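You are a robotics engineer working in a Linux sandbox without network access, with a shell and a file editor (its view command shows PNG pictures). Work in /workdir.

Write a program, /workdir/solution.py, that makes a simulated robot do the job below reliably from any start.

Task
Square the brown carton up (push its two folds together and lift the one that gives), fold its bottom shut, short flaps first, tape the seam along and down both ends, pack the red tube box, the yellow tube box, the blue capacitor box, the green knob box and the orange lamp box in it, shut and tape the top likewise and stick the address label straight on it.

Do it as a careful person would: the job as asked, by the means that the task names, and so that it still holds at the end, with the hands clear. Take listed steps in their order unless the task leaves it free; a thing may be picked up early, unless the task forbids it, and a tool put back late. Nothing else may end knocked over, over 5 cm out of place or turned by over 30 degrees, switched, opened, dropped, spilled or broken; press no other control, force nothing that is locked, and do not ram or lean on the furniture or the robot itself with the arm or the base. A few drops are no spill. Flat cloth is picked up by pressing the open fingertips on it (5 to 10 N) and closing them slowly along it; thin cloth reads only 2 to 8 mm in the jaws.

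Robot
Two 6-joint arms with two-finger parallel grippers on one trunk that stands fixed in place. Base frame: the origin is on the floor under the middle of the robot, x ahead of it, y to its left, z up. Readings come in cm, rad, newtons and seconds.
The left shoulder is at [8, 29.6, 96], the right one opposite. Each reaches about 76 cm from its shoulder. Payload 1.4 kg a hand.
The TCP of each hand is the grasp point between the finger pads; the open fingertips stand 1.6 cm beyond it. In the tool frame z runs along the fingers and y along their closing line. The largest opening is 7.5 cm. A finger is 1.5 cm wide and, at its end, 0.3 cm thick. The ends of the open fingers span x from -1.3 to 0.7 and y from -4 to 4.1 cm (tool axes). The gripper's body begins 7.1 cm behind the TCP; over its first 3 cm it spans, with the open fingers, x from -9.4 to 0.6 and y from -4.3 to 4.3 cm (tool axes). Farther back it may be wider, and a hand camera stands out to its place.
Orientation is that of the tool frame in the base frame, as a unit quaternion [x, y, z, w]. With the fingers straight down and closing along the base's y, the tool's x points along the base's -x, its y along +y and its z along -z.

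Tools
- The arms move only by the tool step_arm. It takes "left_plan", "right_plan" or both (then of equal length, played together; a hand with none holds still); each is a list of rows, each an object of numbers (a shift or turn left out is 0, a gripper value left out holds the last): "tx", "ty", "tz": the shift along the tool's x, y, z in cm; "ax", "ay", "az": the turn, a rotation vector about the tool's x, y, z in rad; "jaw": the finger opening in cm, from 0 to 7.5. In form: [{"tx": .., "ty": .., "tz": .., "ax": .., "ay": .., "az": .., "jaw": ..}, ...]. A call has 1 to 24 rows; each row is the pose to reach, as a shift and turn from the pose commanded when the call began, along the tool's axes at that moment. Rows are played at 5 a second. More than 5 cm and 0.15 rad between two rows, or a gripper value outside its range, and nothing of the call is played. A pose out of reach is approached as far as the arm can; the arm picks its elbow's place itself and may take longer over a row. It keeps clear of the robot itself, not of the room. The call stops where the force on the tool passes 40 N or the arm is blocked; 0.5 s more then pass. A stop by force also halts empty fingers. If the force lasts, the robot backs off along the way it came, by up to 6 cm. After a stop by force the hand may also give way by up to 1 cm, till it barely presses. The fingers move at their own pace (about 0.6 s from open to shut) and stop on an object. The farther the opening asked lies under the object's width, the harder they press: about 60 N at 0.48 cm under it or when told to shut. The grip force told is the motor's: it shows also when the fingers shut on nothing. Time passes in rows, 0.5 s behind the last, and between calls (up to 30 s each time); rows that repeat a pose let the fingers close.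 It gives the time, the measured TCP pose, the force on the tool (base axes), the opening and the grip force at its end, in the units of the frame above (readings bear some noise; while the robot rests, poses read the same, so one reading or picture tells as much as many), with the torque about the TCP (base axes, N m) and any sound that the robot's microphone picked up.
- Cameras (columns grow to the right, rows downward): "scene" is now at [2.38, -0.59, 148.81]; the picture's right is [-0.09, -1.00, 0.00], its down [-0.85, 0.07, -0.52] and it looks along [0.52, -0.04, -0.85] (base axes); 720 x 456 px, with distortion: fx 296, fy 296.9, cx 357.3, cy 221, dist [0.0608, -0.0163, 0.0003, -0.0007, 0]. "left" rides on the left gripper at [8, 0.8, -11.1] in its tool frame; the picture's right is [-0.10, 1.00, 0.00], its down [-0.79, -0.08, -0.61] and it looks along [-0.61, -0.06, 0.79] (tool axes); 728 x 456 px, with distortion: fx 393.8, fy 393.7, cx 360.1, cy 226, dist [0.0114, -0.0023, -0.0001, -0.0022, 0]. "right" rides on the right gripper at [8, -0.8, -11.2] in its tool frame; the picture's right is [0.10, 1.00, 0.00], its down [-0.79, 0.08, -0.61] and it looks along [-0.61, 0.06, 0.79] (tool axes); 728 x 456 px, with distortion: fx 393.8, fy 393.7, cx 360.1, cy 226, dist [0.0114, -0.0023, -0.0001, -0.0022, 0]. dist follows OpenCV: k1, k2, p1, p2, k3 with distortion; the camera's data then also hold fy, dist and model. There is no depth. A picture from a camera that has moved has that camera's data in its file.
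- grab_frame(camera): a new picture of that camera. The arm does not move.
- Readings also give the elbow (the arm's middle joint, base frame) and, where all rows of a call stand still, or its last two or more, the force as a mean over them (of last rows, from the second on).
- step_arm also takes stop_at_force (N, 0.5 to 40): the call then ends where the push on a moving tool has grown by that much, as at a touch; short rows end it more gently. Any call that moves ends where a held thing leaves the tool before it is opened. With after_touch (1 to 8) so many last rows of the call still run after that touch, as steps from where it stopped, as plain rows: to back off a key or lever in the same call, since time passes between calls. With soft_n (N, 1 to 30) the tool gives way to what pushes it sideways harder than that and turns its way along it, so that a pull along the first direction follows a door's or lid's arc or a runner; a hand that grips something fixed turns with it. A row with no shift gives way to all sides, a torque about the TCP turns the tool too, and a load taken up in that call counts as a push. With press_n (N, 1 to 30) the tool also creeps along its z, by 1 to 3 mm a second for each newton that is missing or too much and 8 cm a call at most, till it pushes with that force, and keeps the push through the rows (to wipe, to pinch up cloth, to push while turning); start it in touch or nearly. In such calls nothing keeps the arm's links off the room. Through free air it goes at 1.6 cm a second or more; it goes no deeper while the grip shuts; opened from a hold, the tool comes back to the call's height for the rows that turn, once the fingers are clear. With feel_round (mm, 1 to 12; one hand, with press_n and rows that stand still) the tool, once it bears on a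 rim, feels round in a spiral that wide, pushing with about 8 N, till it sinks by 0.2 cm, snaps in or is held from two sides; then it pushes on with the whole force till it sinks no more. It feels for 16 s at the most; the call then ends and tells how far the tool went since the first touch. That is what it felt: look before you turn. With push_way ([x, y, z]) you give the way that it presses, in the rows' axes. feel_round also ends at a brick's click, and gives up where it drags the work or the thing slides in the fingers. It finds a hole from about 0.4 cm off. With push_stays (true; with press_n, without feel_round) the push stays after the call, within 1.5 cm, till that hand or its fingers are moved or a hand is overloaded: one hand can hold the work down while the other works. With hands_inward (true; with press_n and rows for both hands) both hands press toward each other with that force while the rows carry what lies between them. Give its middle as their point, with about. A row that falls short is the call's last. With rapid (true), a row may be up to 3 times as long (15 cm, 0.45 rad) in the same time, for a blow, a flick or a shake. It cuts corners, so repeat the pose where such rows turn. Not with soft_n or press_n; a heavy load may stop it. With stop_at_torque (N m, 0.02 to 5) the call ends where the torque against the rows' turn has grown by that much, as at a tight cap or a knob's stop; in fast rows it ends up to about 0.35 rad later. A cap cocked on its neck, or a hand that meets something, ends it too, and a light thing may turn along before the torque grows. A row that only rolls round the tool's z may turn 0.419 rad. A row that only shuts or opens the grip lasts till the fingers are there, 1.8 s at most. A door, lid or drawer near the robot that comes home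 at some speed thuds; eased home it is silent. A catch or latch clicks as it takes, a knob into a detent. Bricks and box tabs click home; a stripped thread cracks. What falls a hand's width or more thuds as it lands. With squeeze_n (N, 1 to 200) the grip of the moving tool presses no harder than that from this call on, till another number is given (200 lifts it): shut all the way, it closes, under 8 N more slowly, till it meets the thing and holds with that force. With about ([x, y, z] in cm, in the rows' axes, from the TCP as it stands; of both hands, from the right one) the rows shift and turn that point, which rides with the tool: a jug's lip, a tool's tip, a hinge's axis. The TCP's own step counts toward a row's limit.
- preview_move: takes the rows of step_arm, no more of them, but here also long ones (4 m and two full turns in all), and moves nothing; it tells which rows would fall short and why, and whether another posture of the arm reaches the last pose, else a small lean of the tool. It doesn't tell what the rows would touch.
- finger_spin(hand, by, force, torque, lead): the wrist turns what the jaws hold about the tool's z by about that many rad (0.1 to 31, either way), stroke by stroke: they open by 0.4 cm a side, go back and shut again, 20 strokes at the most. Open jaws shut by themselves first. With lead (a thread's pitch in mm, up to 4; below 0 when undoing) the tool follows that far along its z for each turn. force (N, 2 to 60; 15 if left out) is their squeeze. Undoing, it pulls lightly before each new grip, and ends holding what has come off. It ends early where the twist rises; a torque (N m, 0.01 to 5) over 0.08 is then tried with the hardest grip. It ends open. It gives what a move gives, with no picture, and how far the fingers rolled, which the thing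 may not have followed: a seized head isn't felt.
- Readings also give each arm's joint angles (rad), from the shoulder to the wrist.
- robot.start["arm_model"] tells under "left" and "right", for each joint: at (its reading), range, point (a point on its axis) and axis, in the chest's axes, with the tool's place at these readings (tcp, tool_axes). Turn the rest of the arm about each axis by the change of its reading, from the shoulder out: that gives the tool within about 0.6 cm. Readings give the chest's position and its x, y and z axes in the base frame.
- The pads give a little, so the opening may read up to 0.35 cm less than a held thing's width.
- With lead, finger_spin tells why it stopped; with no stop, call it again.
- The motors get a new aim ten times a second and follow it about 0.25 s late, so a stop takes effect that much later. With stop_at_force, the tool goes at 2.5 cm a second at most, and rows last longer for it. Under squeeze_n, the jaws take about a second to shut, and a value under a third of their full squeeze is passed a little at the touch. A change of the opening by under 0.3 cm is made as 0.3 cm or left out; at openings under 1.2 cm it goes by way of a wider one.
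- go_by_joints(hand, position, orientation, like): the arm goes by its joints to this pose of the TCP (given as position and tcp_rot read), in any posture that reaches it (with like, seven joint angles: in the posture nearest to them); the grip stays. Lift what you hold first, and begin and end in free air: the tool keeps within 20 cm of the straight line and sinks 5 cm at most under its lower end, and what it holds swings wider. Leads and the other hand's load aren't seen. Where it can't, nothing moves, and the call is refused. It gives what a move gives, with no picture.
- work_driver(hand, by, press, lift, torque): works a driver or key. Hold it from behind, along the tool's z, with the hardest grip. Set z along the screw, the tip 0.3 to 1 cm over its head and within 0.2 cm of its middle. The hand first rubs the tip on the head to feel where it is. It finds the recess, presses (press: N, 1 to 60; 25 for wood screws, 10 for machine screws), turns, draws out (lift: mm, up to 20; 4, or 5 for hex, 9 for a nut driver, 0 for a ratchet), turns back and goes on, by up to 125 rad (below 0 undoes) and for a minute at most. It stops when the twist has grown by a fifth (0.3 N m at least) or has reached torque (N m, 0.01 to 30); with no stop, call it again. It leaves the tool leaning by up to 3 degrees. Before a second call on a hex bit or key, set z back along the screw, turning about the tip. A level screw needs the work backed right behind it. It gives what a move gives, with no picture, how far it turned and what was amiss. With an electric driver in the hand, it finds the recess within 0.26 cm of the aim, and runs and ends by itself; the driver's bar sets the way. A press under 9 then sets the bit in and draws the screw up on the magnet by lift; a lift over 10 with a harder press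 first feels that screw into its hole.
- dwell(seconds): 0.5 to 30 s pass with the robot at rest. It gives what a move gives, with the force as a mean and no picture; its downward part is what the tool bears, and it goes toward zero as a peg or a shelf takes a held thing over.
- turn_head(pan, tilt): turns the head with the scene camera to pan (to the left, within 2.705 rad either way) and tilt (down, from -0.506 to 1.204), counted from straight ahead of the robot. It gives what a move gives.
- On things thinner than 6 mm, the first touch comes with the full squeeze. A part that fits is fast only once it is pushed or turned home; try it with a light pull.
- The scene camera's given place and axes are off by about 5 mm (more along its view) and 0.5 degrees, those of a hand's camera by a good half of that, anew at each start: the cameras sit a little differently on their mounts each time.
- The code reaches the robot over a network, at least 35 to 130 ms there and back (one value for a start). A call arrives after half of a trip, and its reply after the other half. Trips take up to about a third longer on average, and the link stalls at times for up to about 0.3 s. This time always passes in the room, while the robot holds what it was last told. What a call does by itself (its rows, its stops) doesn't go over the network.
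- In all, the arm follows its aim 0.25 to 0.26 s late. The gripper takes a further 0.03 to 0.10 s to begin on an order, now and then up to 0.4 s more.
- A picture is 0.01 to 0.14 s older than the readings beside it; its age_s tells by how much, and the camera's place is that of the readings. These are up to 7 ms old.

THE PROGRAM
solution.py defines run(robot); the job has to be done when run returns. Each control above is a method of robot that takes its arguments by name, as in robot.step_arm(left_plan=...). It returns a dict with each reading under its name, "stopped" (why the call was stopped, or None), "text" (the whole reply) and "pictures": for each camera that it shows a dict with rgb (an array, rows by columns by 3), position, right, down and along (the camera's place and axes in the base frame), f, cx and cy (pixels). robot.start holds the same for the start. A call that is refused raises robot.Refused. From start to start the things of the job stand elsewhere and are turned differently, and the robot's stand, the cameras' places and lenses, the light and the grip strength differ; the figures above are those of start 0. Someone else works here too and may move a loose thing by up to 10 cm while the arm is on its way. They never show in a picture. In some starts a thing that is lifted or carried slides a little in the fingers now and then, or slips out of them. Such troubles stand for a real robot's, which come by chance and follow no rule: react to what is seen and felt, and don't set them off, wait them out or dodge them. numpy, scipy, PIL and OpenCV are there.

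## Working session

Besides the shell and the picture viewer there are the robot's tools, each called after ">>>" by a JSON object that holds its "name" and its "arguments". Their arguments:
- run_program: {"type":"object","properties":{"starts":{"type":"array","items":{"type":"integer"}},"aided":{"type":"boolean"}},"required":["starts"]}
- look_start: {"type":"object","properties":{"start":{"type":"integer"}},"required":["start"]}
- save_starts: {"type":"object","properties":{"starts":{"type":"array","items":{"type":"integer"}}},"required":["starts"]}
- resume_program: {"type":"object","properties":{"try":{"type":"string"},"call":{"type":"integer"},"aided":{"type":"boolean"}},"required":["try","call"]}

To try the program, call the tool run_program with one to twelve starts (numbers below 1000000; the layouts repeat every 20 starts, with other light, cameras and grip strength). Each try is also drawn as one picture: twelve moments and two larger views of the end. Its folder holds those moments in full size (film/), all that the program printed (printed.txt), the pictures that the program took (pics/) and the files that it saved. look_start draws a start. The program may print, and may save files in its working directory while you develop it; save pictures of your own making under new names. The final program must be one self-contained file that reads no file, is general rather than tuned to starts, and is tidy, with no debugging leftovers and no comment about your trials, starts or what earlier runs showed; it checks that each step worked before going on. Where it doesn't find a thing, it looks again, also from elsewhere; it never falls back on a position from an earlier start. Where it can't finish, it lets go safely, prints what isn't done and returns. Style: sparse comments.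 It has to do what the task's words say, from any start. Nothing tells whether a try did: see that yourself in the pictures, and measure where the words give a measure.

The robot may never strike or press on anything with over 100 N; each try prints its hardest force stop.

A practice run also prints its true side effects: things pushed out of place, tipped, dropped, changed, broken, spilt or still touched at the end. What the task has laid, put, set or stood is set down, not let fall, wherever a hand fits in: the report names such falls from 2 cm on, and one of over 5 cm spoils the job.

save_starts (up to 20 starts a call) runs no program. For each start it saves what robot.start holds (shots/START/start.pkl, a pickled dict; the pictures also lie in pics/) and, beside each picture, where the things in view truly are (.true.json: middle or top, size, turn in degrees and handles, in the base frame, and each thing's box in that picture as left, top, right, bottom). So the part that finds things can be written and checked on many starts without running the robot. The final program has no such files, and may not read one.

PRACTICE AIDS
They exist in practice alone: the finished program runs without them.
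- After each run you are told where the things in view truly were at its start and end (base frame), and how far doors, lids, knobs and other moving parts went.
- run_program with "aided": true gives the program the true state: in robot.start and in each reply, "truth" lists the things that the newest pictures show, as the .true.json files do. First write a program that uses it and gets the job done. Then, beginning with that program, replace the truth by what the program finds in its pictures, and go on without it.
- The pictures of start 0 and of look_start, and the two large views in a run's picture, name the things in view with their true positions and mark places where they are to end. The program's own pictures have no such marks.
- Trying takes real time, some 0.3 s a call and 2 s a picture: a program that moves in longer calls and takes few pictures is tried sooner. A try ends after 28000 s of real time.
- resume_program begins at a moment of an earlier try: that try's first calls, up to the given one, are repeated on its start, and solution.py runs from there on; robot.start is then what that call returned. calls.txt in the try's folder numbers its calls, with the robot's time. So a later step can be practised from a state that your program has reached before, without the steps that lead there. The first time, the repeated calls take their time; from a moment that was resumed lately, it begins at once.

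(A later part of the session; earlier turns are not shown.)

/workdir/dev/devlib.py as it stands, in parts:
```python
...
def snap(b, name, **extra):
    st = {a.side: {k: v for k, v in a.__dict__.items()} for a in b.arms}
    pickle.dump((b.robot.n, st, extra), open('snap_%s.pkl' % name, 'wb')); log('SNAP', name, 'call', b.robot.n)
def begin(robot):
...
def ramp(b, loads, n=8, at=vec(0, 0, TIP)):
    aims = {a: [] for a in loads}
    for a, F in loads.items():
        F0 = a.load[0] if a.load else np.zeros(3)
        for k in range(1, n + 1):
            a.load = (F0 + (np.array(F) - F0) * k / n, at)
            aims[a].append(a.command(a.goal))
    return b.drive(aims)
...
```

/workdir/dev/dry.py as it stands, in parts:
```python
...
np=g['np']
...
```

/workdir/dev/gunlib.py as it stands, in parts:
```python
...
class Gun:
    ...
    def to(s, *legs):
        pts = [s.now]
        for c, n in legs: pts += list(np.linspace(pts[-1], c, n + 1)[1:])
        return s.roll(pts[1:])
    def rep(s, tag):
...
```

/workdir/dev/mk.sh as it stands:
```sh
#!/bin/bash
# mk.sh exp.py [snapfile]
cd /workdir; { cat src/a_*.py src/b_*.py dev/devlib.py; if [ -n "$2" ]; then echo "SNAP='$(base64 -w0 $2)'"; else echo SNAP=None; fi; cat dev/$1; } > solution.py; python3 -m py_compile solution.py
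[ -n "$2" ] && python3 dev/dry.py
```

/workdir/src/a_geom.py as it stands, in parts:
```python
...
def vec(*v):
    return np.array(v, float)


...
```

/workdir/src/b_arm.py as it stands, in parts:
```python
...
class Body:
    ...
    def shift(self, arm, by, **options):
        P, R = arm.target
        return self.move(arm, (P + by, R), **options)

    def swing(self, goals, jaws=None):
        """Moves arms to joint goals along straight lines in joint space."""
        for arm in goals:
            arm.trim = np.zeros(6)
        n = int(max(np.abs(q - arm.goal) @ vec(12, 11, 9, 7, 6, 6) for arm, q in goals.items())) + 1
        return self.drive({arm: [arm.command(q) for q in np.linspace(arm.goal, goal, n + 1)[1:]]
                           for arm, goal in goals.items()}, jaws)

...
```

View /workdir/tmp/m.png

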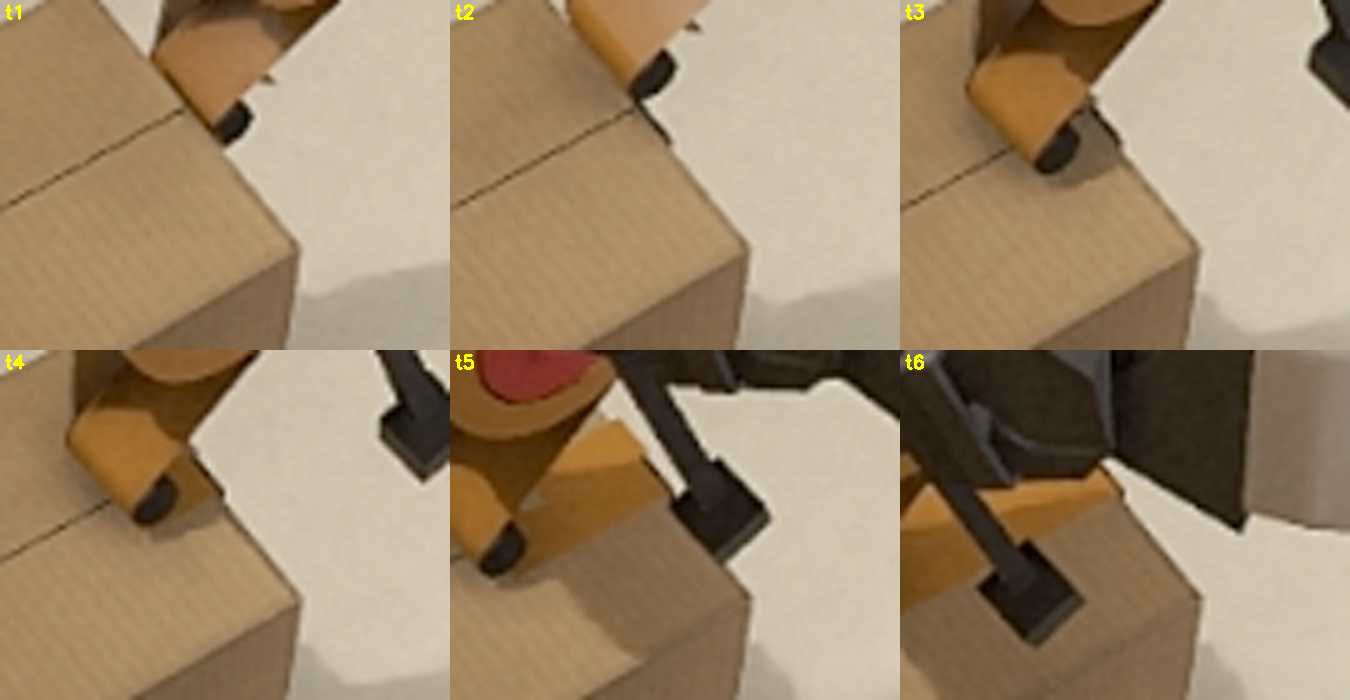

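```bash
cd /workdir; { cat dev/gunlib.py; cat <<'EOF'
def run(robot):
    global gp, gr
    b = begin(robot); L, R = b.arms; gp, gr = b.extra['g']
    G = Gun(b, vec(41, -3.1, 92.85), 20); G.now = (0, 1.2, 15, 2, -9)
    ramp(b, {L: [0, 0, 0]}, 3); L.load = None; b.shift(L, G.W @ vec(0, 3, 3)); b.shift(L, G.W @ vec(6, 16, 0)); G.rep('t0')
    b.swing({L: vec(-0.6, 0.2, 1.5, 1.0, 1.57, -0.35)})
    for i, y in enumerate((3, 6, 8.5, 10.5)): G.to(((y, 1.2, 15, 1.3, -8), 4)); G.rep('u%d' % i)
    snap(b, 'end', truth=b.robot.truth, g=(gp, gr))
    G.to(((11.2, 1.2, 45, 1, -8), 8)); G.rep('u4')
    for i, a in enumerate(np.radians([10, 25, 40, 55])):
        G.to(((12.2 + 1.2 * np.sin(a), 1.2 * np.cos(a), 45, -7 * np.sin(a), -7 * np.cos(a)), 3)); G.rep('v%d' % i)
    G.to(((13.2, 0.7, 45, 0, 0), 3), ((14, 4, 30, 0, 0), 4)); G.rep('w0')
    G.to(((0, 10, 0, 0, 0), 8), ((-22, 10, 0, 0, 0), 8)); G.rep('w1'); b.robot.dwell(seconds=10); G.rep('w2')
EOF
} > dev/e35.py; dev/mk.sh e35.py runs/046_start10/snap_mid.pkl
```

```text
IK ('right', "G.to(((11.2, 1.2, 45, 1, -8), 8)); G.rep('u4')") -16 q3 [ 34.  18. 109.]
IK ('right', 'G.to(((12.2 + 1.2 * np.sin(a), 1.2 * np.cos(a), 45, -7 * np.sin(a), -7') -23 q3 [ 33.  19. 109.]
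IK ('right', "G.to(((13.2, 0.7, 45, 0, 0), 3), ((14, 4, 30, 0, 0), 4)); G.rep('w0')") -23 q3 [ 33.  19. 109.]
IK ('right', "G.to(((0, 10, 0, 0, 0), 8), ((-22, 10, 0, 0, 0), 8)); G.rep('w1'); b.r") -11 q3 [ 35.  13. 116.]
```

```bash
cd /workdir && ls && ls dev src tmp runs | head -200
```

```text
__pycache__
dev
pics
runs
shots
solution.py
src
start0
tmp
dev:
cal.pkl
chk.py
col.py
crop.py
devlib.py
dry.py
e1.py
e10.py
e11.py
e12.py
e13.py
e14.py
e15.py
e16.py
e17.py
e18.py
e19.py
e2.py
e20.py
e21.py
e22.py
e23.py
e24.py
e25.py
e26.py
e27.py
e28.py
e29.py
e3.py
e30.py
e31.py
e32.py
e33.py
e34.py
e35.py
e4.py
e5.py
e6.py
e7.py
e8.py
e9.py
env.py
explib.py
fit1.py
fit2.py
fit3.py
gunlib.py
kin.py
lg.sh
mk.sh
model.py
mont.py
vis.py

runs:
002_start12
003_start0
004_start0
005_start0
006_start14
007_start14
008_start14
009_start10
009_start30
009_start50
010_start10
011_start10
012_start10
013_start10
014_start10
015_start10
016_start10
017_start10
018_start10
019_start10
020_start10
021_start10
022_start10
023_start10
024_start10
025_start10
026_start10
027_start10
028_start10
029_start10
030_start10
031_start10
032_start10
033_start10
034_start10
035_start10
036_start10
037_start10
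038_start10
039_start10
040_start10
041_start10
042_start10
043_start10
044_start10
045_start10
046_start10

src:
a_geom.py
b_arm.py

tmp:
a.png
b.png
f10left.png
f10right.png
f30left.png
f30right.png
f50left.png
f50right.png
log.txt
m.png
m0.png
m1.png
m12.png
m18.png
m6.png
r1.py
r2.py
s1.py
s2.py
s3.py
s4.py
t1.py
t2.py
t3.py
t4.py
t5.py
t6.py
v1.py
v2.py
```

```bash
cd /workdir && cat src/a_geom.py src/b_arm.py
```

```text
import cv2
import numpy as np
from scipy.ndimage import map_coordinates
from scipy.optimize import least_squares
from scipy.spatial.transform import Rotation

X, Y, Z = np.eye(3)
DOWN = np.diag([-1.0, 1.0, -1.0])
TIP = 1.6


class Failed(Exception):
    pass


def vec(*v):
    return np.array(v, float)


def unit(v):
    return np.asarray(v, float) / np.linalg.norm(v)


def turn(v):
    return Rotation.from_rotvec(v).as_matrix()


def rotvec(R):
    return Rotation.from_matrix(R).as_rotvec()


def rx(deg):
    c, s = np.cos(np.radians(deg)), np.sin(np.radians(deg))
    return np.array([[1, 0, 0], [0, c, -s], [0, s, c]])


def ry(deg):
    c, s = np.cos(np.radians(deg)), np.sin(np.radians(deg))
    return np.array([[c, 0, s], [0, 1, 0], [-s, 0, c]])


def rz(deg):
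    c, s = np.cos(np.radians(deg)), np.sin(np.radians(deg))
    return np.array([[c, -s, 0], [s, c, 0], [0, 0, 1]])


def axes(z, x=None, y=None):
    """Frame with this z and the nearest x or y."""
    z = unit(z)
    if x is not None:
        y = unit(np.cross(z, x))
    x = unit(np.cross(y, z))
    return np.column_stack([x, np.cross(z, x), z])


def wrap(deg, period=360):
    return (deg + period / 2) % period - period / 2


def tip(point, R):
    """Tool pose that puts the fingertips at a point."""
    return np.asarray(point, float) - TIP * R[:, 2], R


def between(a, b, cm, rad):
    """Poses from a (left out) to b in steps of at most cm and rad."""
    v = rotvec(b[1] @ a[1].T)
    n = int(max(1, np.ceil(np.linalg.norm(b[0] - a[0]) / cm), np.ceil(np.linalg.norm(v) / rad)))
    return [(a[0] + (b[0] - a[0]) * k / n, turn(v * k / n) @ a[1]) for k in range(1, n + 1)]


# ---------------------------------------------------------------- arms

UPPER, FORE, BEND, WRIST = 26.4, 25.225, 0.2404, 7.38
HAND = vec(4.4, 0, 16.68)
LIMITS = np.array([[-2.58, 3.01], [-1.53, 2.05], [0.45, 3.05], [-1.535, 1.535], [0.04, 3.10], [-2.059, 2.059]])
FRICTION = np.radians([0.38, 1.35, 1.0, 1.15, 1.25, 1.15])
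DROOP = np.radians([0, -0.15, -0.2, 0, 0, 0])
STIFFNESS = vec(80, 80, 80, 10, 10, 10)
HOME = vec(-0.35, 0.0, 1.75, 1.2, 1.57, -0.35)


class Arm:
    """Joint angles are as read; poses are true ones, that is, corrected by offset and bias."""

    def __init__(self, side):
        self.side = side
        self.sign = -1 if side == 'left' else 1
        self.base = vec(6, -30 * self.sign, 96)
        self.offset, self.bias = np.zeros(6), np.zeros(3)
        self.trim = np.zeros(6)
        self.way = np.zeros(6)
        self.load = self.weight = None

    def chain(self, q):
        s, d = self.sign, np.degrees(q)
        R1 = rz(s * d[0])
        shoulder = self.base + 2 * R1[:, 0]
        elbow = shoulder + UPPER * R1 @ ry(d[1])[:, 2]
        pitch = elbow + FORE * R1 @ ry(d[1] + d[2] - np.degrees(BEND))[:, 2]
        R4 = R1 @ ry(d[1] + d[2] + d[3])
        wrist = pitch + WRIST * R4[:, 2]
        R = R4 @ rx(s * (d[4] - 90)) @ rz(s * d[5])
        points = np.array([self.base, shoulder, elbow, pitch, wrist, wrist])
        spins = np.array([s * Z, R1[:, 1], R1[:, 1], R1[:, 1], s * R4[:, 0], s * R[:, 2]])
        return wrist + R @ HAND, R, points, spins

    def pose(self, q=None):
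        P, R = self.chain((self.q if q is None else q) + self.offset)[:2]
        return P + self.bias, R

    def solve(self, P, R):
        """Joints for a pose and their least distance from a limit (negative: out of reach)."""
        s = self.sign
        w = P - R @ HAND - self.base - self.bias
        yaw = np.arctan2(w[1], w[0])
        M = rz(-np.degrees(yaw)) @ R
        lean = np.arctan2(M[0, 2], M[2, 2])
        r, h = np.hypot(w[0], w[1]) - 2 - WRIST * np.sin(lean), w[2] - WRIST * np.cos(lean)
        c = (r * r + h * h - UPPER ** 2 - FORE ** 2) / (2 * UPPER * FORE)
        bend = np.arccos(np.clip(c, -1, 1))
        q2 = np.arctan2(r, h) - np.arctan2(FORE * np.sin(bend), UPPER + FORE * np.cos(bend))
        q4 = wrap(lean - q2 - bend - BEND, 2 * np.pi)
        q = vec(s * yaw, q2, bend + BEND, q4, np.pi / 2 - s * np.arcsin(np.clip(M[1, 2], -1, 1)),
                s * np.arctan2(M[1, 0], M[1, 1])) - self.offset
        return q, min((q - LIMITS[:, 0]).min(), (LIMITS[:, 1] - q).min()) - max(0, c - 1)

    def joints(self, P, R):
        q, room = self.solve(P, R)
        if room < 0:
            raise Failed(f'the {self.side} hand cannot reach {np.round(P)}')
        return q

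    def yielding(self, q, force, point):
        """How far the joints give while the tool exerts a force at a point of its own frame."""
        P, R, points, spins = self.chain(q + self.offset)
        return (np.cross(P + R @ point - points, force) * spins).sum(1) / 100 / STIFFNESS

    def command(self, q):
        """Motor aim that brings the joints to q against friction and load."""
        step = q - self.goal
        self.way = np.where(np.abs(step) > 5e-4, np.sign(step), self.way)
        self.goal = q
        aim = q + FRICTION * self.way + DROOP + self.trim
        for load in (self.load, self.weight):
            if load is not None:
                aim = aim + self.yielding(q, *load)
        return np.clip(aim, LIMITS[:, 0] - vec(0, 0, 0.1, 0, 0, 0), LIMITS[:, 1])

    def read(self, reply):
        k = self.side + '_'
        self.q = np.delete(reply[k + 'joint angles'], 2)
        self.force = np.array(reply[k + 'contact_force'])
        self.width = reply[k + 'grip_width']

    def rest(self):
        self.aim, self.goal = self.q.copy(), self.q.copy()
        self.way, self.trim = np.zeros(6), np.zeros(6)

    @property
    def target(self):
        return self.pose(self.goal)

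    @property
    def tip(self):
        P, R = self.pose()
        return P + TIP * R[:, 2]


class Body:
    def __init__(self, robot):
        self.robot = robot
        self.left, self.right = self.arms = Arm('left'), Arm('right')
        self.note(robot.start)
        for arm in self.arms:
            arm.rest()

    def note(self, reply):
        for arm in self.arms:
            arm.read(reply)
        return reply

    def drive(self, aims, jaws=None, **options):
        """Plays lists of motor aims; gives the reason of a stop, if any."""
        n = max(map(len, aims.values()))
        rows = {arm: [arm.aim] for arm in aims}
        for k in range(n):
            ends = {arm: (rows[arm][-1], a[min(k, len(a) - 1)]) for arm, a in aims.items()}
            parts = 1
            for arm, (a, b) in ends.items():
                (P0, R0), (P1, R1) = arm.chain(a)[:2], arm.chain(b)[:2]
                parts = max(parts, int(np.linalg.norm(P1 - P0) / 4.7) + 1,
                            int(np.linalg.norm(rotvec(R0.T @ R1)) / 0.143) + 1)
            for arm, (a, b) in ends.items():
                rows[arm] += [a + (b - a) * (i + 1) / parts for i in range(parts)]
        for first in range(1, len(next(iter(rows.values()))), 24):
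            plans = {}
            for arm, qs in rows.items():
                P0, R0 = arm.chain(arm.aim)[:2]
                plan = plans[arm.side + '_plan'] = []
                for q in qs[first:first + 24]:
                    P, R = arm.chain(q)[:2]
                    values = np.r_[R0.T @ (P - P0), rotvec(R0.T @ R)].tolist()
                    plan.append(dict(zip(('tx', 'ty', 'tz', 'ax', 'ay', 'az'), values)))
                    if jaws and arm in jaws:
                        plan[-1]['jaw'] = float(jaws[arm])
                    arm.aim = q
            stopped = self.note(self.robot.step_arm(**plans, **options))['stopped']
            if stopped:
                for arm in aims:
                    arm.rest()
                return stopped

    def follow(self, paths, jaws=None, **options):
        """Moves the hands through lists of poses, one pose a row."""
        joints = {arm: [arm.joints(*pose) for pose in path] for arm, path in paths.items()}
        return self.drive({arm: [arm.command(q) for q in qs] for arm, qs in joints.items()}, jaws, **options)

    def move(self, arm, *poses, speed=2.5, jaw=None, **options):
        """Straight lines through the poses, at about speed cm a row."""
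        path = [arm.target]
        for pose in poses:
            path += between(path[-1], pose, speed, min(0.12, 0.06 * speed))
        return self.follow({arm: path[1:]}, None if jaw is None else {arm: jaw}, **options)

    def shift(self, arm, by, **options):
        P, R = arm.target
        return self.move(arm, (P + by, R), **options)

    def swing(self, goals, jaws=None):
        """Moves arms to joint goals along straight lines in joint space."""
        for arm in goals:
            arm.trim = np.zeros(6)
        n = int(max(np.abs(q - arm.goal) @ vec(12, 11, 9, 7, 6, 6) for arm, q in goals.items())) + 1
        return self.drive({arm: [arm.command(q) for q in np.linspace(arm.goal, goal, n + 1)[1:]]
                           for arm, goal in goals.items()}, jaws)

    def settle(self, *arms, rounds=2):
        """Removes what is left of the joints' lag, in free air."""
        for _ in range(rounds):
            aims = {}
            for arm in arms:
                miss = arm.goal - arm.q
                off = np.abs(miss) > np.radians([0.08, 0.12, 0.12, 0.25, 0.3, 0.6])
                if off.any():
                    arm.trim = arm.trim + miss * off * np.where(miss * arm.way < 0, 0.5, 1)
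                    arm.way = np.where(off, np.sign(miss), arm.way)
                    aims[arm] = [arm.command(arm.goal)]
            if aims:
                self.drive(aims)

    def jaw(self, arm, opening, **options):
        return self.drive({arm: [arm.aim]}, {arm: opening}, **options)

    def jump(self, arm, q):
        """Goes by joints, which also fixes the commanded pose absolutely."""
        P, R = arm.chain(q)[:2]
        self.note(self.robot.go_by_joints(hand=arm.side, position=P.tolist(), like=np.insert(q, 2, 0).tolist(),
                                          orientation=Rotation.from_matrix(R).as_quat().tolist()))
        arm.rest()
        arm.aim = q.copy()
```

```bash
cd /workdir && cat dev/devlib.py dev/gunlib.py dev/mk.sh dev/dry.py dev/lg.sh
```

```text
# ---- dev helpers
import pickle, builtins
np.set_printoptions(precision=2, suppress=True, linewidth=170)
_log = open('log.txt', 'w')
def log(*a):
    builtins.print(*a, file=_log, flush=True)
class Spy:
    def __init__(s, robot, n=0):
        s.r, s.n, s.start, s.Refused = robot, n, robot.start, robot.Refused
        s.truth = {}; s.last = robot.start; s.eat(robot.start)
    def eat(s, r):
        t = r.get('truth')
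        if t:
            t = t['things'] if isinstance(t, dict) else t
            s.seen = {x['name']: x for x in t}; s.truth.update(s.seen)
    def __getattr__(s, k):
        def f(**kw):
            r = getattr(s.r, k)(**kw); s.n += 1; s.eat(r); s.last = r
            if r.get('stopped'): log('#%d STOP' % s.n, k, r['stopped'])
            if 'sound' in r.get('text', '') or 'heard' in r.get('text', ''): log('#%d' % s.n, [l for l in r['text'].split('\n') if 'sound' in l or 'heard' in l])
            return r
        return f
def show(b, *arms, tag=''):
    for a in arms:
        P, R = a.pose(); P1, R1 = a.target
        log('#%d' % b.robot.n, tag, a.side[0].upper(), 'tip', a.tip.round(1), 'err', (a.tip - P1 - TIP * R1[:, 2]).round(1), np.degrees(rotvec(R @ R1.T)).round(0), 'f', a.force.round(0), 'w %.2f' % a.width)
def pic(b, cam, name=None):
    r = b.robot.grab_frame(camera=cam); p = r['pictures'][cam]
    if name: pickle.dump((p, r.get('truth'), {a.side: (a.q, (a.offset, a.bias), a.width) for a in b.arms}), open(name + '.pkl', 'wb'))
    return p
def angles(b, tag=''):
    t = b.robot.seen; c = t.get('brown carton')
    log('  ', tag, 'CARTON', c and (c['centre'], c['yaw'], c['tilt']), ' '.join('%s=%.1f' % (''.join(w[0] for w in n.split()[2:]), x['now']) for n, x in sorted(t.items()) if 'now' in x))
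OFF10 = {'left': np.radians([0.3, 0, -0.4, -2.4, 2.0, -0.7]), 'right': np.radians([0.25, 0, -0.2, 2.0, 0.7, 5.8])}
BIAS10 = {'left': vec(-1.3, -0.42, -0.1), 'right': vec(0.7, -0.32, -0.25)}
def snap(b, name, **extra):
    st = {a.side: {k: v for k, v in a.__dict__.items()} for a in b.arms}
    pickle.dump((b.robot.n, st, extra), open('snap_%s.pkl' % name, 'wb')); log('SNAP', name, 'call', b.robot.n)
def begin(robot):
    if SNAP:
        import base64
        n, st, extra = pickle.loads(base64.b64decode(SNAP))
        b = Body.__new__(Body); b.robot = Spy(robot, n); b.left, b.right = b.arms = Arm('left'), Arm('right')
        for a in b.arms:
            a.__dict__.update(st[a.side])
            if 'bias' not in st[a.side]: a.offset, a.bias = OFF10[a.side], BIAS10[a.side]
        b.extra = extra
        return b
    b = Body(Spy(robot))
    for a in b.arms:
        a.offset, a.bias = OFF10[a.side], BIAS10[a.side]; b.jump(a, HOME)
    return b
def ramp(b, loads, n=8, at=vec(0, 0, TIP)):
    aims = {a: [] for a in loads}
    for a, F in loads.items():
        F0 = a.load[0] if a.load else np.zeros(3)
        for k in range(1, n + 1):
            a.load = (F0 + (np.array(F) - F0) * k / n, at)
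            aims[a].append(a.command(a.goal))
    return b.drive(aims)
def cframe(b):
    c = b.robot.truth['brown carton']
    return vec(c['centre'][0], c['centre'][1], 74), rz(c['yaw'] + 90)
def track(b, frames, loads=None, jaws=None):
    """frames: list of {arm: (pose, force or None)}"""
    aims = {a: [] for a in frames[0]}
    for f in frames:
        for a, (pose, F) in f.items():
            a.load = None if F is None else (np.asarray(F, float), vec(0, 0, TIP))
            aims[a].append(a.command(a.joints(*pose)))
    return b.drive(aims, jaws)
def both(b, goals, speed=2.0, jaws=None):
    n = max(len(between(a.target, p, speed, min(0.12, 0.06 * speed))) for a, p in goals.items())
    def lerp(a, p, k): return a[0] + (p[0] - a[0]) * k, turn(rotvec(p[1] @ a[1].T) * k) @ a[1]
    return b.follow({a: [lerp(a.target, p, (i + 1) / n) for i in range(n)] for a, p in goals.items()}, jaws)
def cstate(b, tag='', name=None, cam='scene'):
    pic(b, cam, name); angles(b, tag)
def hand(a, az, be, ro): return rz(a.sign * az) @ ry(-be) @ rz(a.sign * ro) @ DOWN
RO = vec(14.15, -5.05, 0)
gp, gr = vec(-4.2, -1.7, -0.5), ry(-20) @ rz(180) @ DOWN
def gframe(tilt, yaw):
    t = rz(yaw) @ X
    return turn(np.radians(tilt) * np.cross(Z, t)) @ np.column_stack([-Z, -t, np.cross(Z, t)])
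def gpose(c, tilt, yaw):
    Rg = gframe(tilt, yaw)
    return c + Rg @ (gp - RO), Rg @ gr
class Gun:
    def __init__(s, b, O, psi, dx=0):
        s.b, s.R, s.O, s.W, s.yaw, s.PT = b, b.right, O, rz(psi), psi + 90, gr.T @ (RO - gp); s.now = None; s.dx = dx
    def roll(s, pts):
        aims = []; R = s.R
        for y, z, tilt, fy, fz in pts:
            R.load = (s.W @ vec(0, fy, fz), s.PT); aims.append(R.command(R.joints(*gpose(s.O + s.W @ vec(s.dx, y, z), tilt, s.yaw))))
        s.now = pts[-1]
        return s.b.drive({R: aims})
    def to(s, *legs):
        pts = [s.now]
        for c, n in legs: pts += list(np.linspace(pts[-1], c, n + 1)[1:])
        return s.roll(pts[1:])
    def rep(s, tag):
        b = s.b
        if isinstance(b.robot.r, type(None)) or not b.robot.seen and not hasattr(b.robot.r, 'start') or not b.robot.r.start: return
        R = s.R; P, Q = R.pose(); c = s.W.T @ (P + Q @ s.PT - s.O); pic(b, 'scene', tag); g = b.robot.seen.get('red tape gun')
        J = np.array([R.yielding(R.q, s.W[:, i], s.PT) for i in range(3)]).T * STIFFNESS[:, None]
        tau = (R.aim - R.q - DROOP - FRICTION * R.way - R.yielding(R.q, *R.weight)) * STIFFNESS; wt = 1 / (FRICTION * STIFFNESS)
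        F = np.linalg.lstsq(J * wt[:, None], tau * wt, rcond=None)[0]
        t = b.robot.seen; k = t.get('brown carton')
        log('#%d' % b.robot.n, tag, 'roller', c.round(1), 'F', F.round(1), 'f', (s.W.T @ R.force).round(0), 'slip', g and (s.W.T @ (g['centre'] - P + Q @ gr.T @ gp)).round(1), k and (k['centre'], k['yaw']),
            [t[n]['now'] for n in ('brown carton front bottom flap', 'brown carton back bottom flap') if n in t])
    def measure(s):
        global gp, gr
        b = s.b
        if not b.robot.r.start: return
        pic(b, 'right'); g = b.robot.seen['red tape gun']; P, Q = s.R.pose()
        c, h = Q.T @ (g['centre'] - P), Q.T @ (np.array(g['handles'][0]) - P)
        x = unit((c - h) * [1, 0, 1]); Rg = np.column_stack([x, -Y, np.cross(x, -Y)])
        gr = Rg.T; gp = -gr @ c; s.PT = gr.T @ (RO - gp); log('grasp', gp, np.degrees(np.arctan2(x[2], x[0])).round(1))
#!/bin/bash
# mk.sh exp.py [snapfile]
cd /workdir; { cat src/a_*.py src/b_*.py dev/devlib.py; if [ -n "$2" ]; then echo "SNAP='$(base64 -w0 $2)'"; else echo SNAP=None; fi; cat dev/$1; } > solution.py; python3 -m py_compile solution.py
[ -n "$2" ] && python3 dev/dry.py
import os,sys,traceback
os.chdir('/workdir/tmp')
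g={'__name__':'x'}; exec(compile(open('/workdir/solution.py').read(),'/workdir/solution.py','exec'),g)
np=g['np']
c={}; exec(open('/workdir/dev/col.py').read(),c)
Spy0=g["Spy"]
Spy0.seen={}
class Mock:
    Refused=RuntimeError; start={}
    def __getattr__(s,k): return lambda **kw:{'pictures':{kw.get('camera'):None},'stopped':None}
worst={}; near={}
def where(): return [x for x in traceback.extract_stack() if x.name=='run'][-1]
def drive(s,aims,jaws=None,**o):
    n=max(map(len,aims.values()))
    for k in range(n):
        q={a:(aims[a][min(k,len(aims[a])-1)]*(len(aims[a])>1 and k<n-1)+a.goal*(not(len(aims[a])>1 and k<n-1)) if a in aims else a.goal)+a.offset for a in s.arms}
        d=c['apart'](*[c['arm_pts'](a,q[a]) for a in s.arms]); f=where()
        if d[0]<2.5 and d[0]<near.get(f.lineno,(9,))[0]: near[f.lineno]=(d[0],d[1],f.line[:70])
    for a in aims: a.q=a.goal.copy(); a.aim=aims[a][-1]
g['Body'].drive=drive; g['Body'].settle=lambda *a,**k:None
def joints(s,P,R):
    q,room=s.solve(P,R); f=where()
    if room<0.1:
        k=(s.side,f.line[:70]); j=np.argmin(np.minimum(q-g['LIMITS'][:,0],g['LIMITS'][:,1]-q))+1
        if k not in worst or room<worst[k][0]: worst[k]=(room,j,P.round())
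    return q
g['Arm'].joints=joints
for k in ('pic','cstate','angles','snap','show'): g[k]=lambda *a,**k:None
try: g['run'](Mock())
except Exception: print(''.join(traceback.format_exc().splitlines(True)[-4:]))
for k,v in worst.items(): print('IK',k,'%.0f q%d'%(np.degrees(v[0]),v[1]),v[2])
for k,v in near.items(): print('NEAR %.1f %s %s'%v)
#!/bin/bash
cd /workdir; cat $(ls -d runs/* | tail -1)/log.txt | sed -e 's/ [br]w=[^ ]*//g' -e "s/'box': \[[^]]*\]//" -e "s/'size': \[[^]]*\], //" -e "s/'name': //" -e "s/'foot_top_z': \[[^]]*\], //" | cut -c1-200
```

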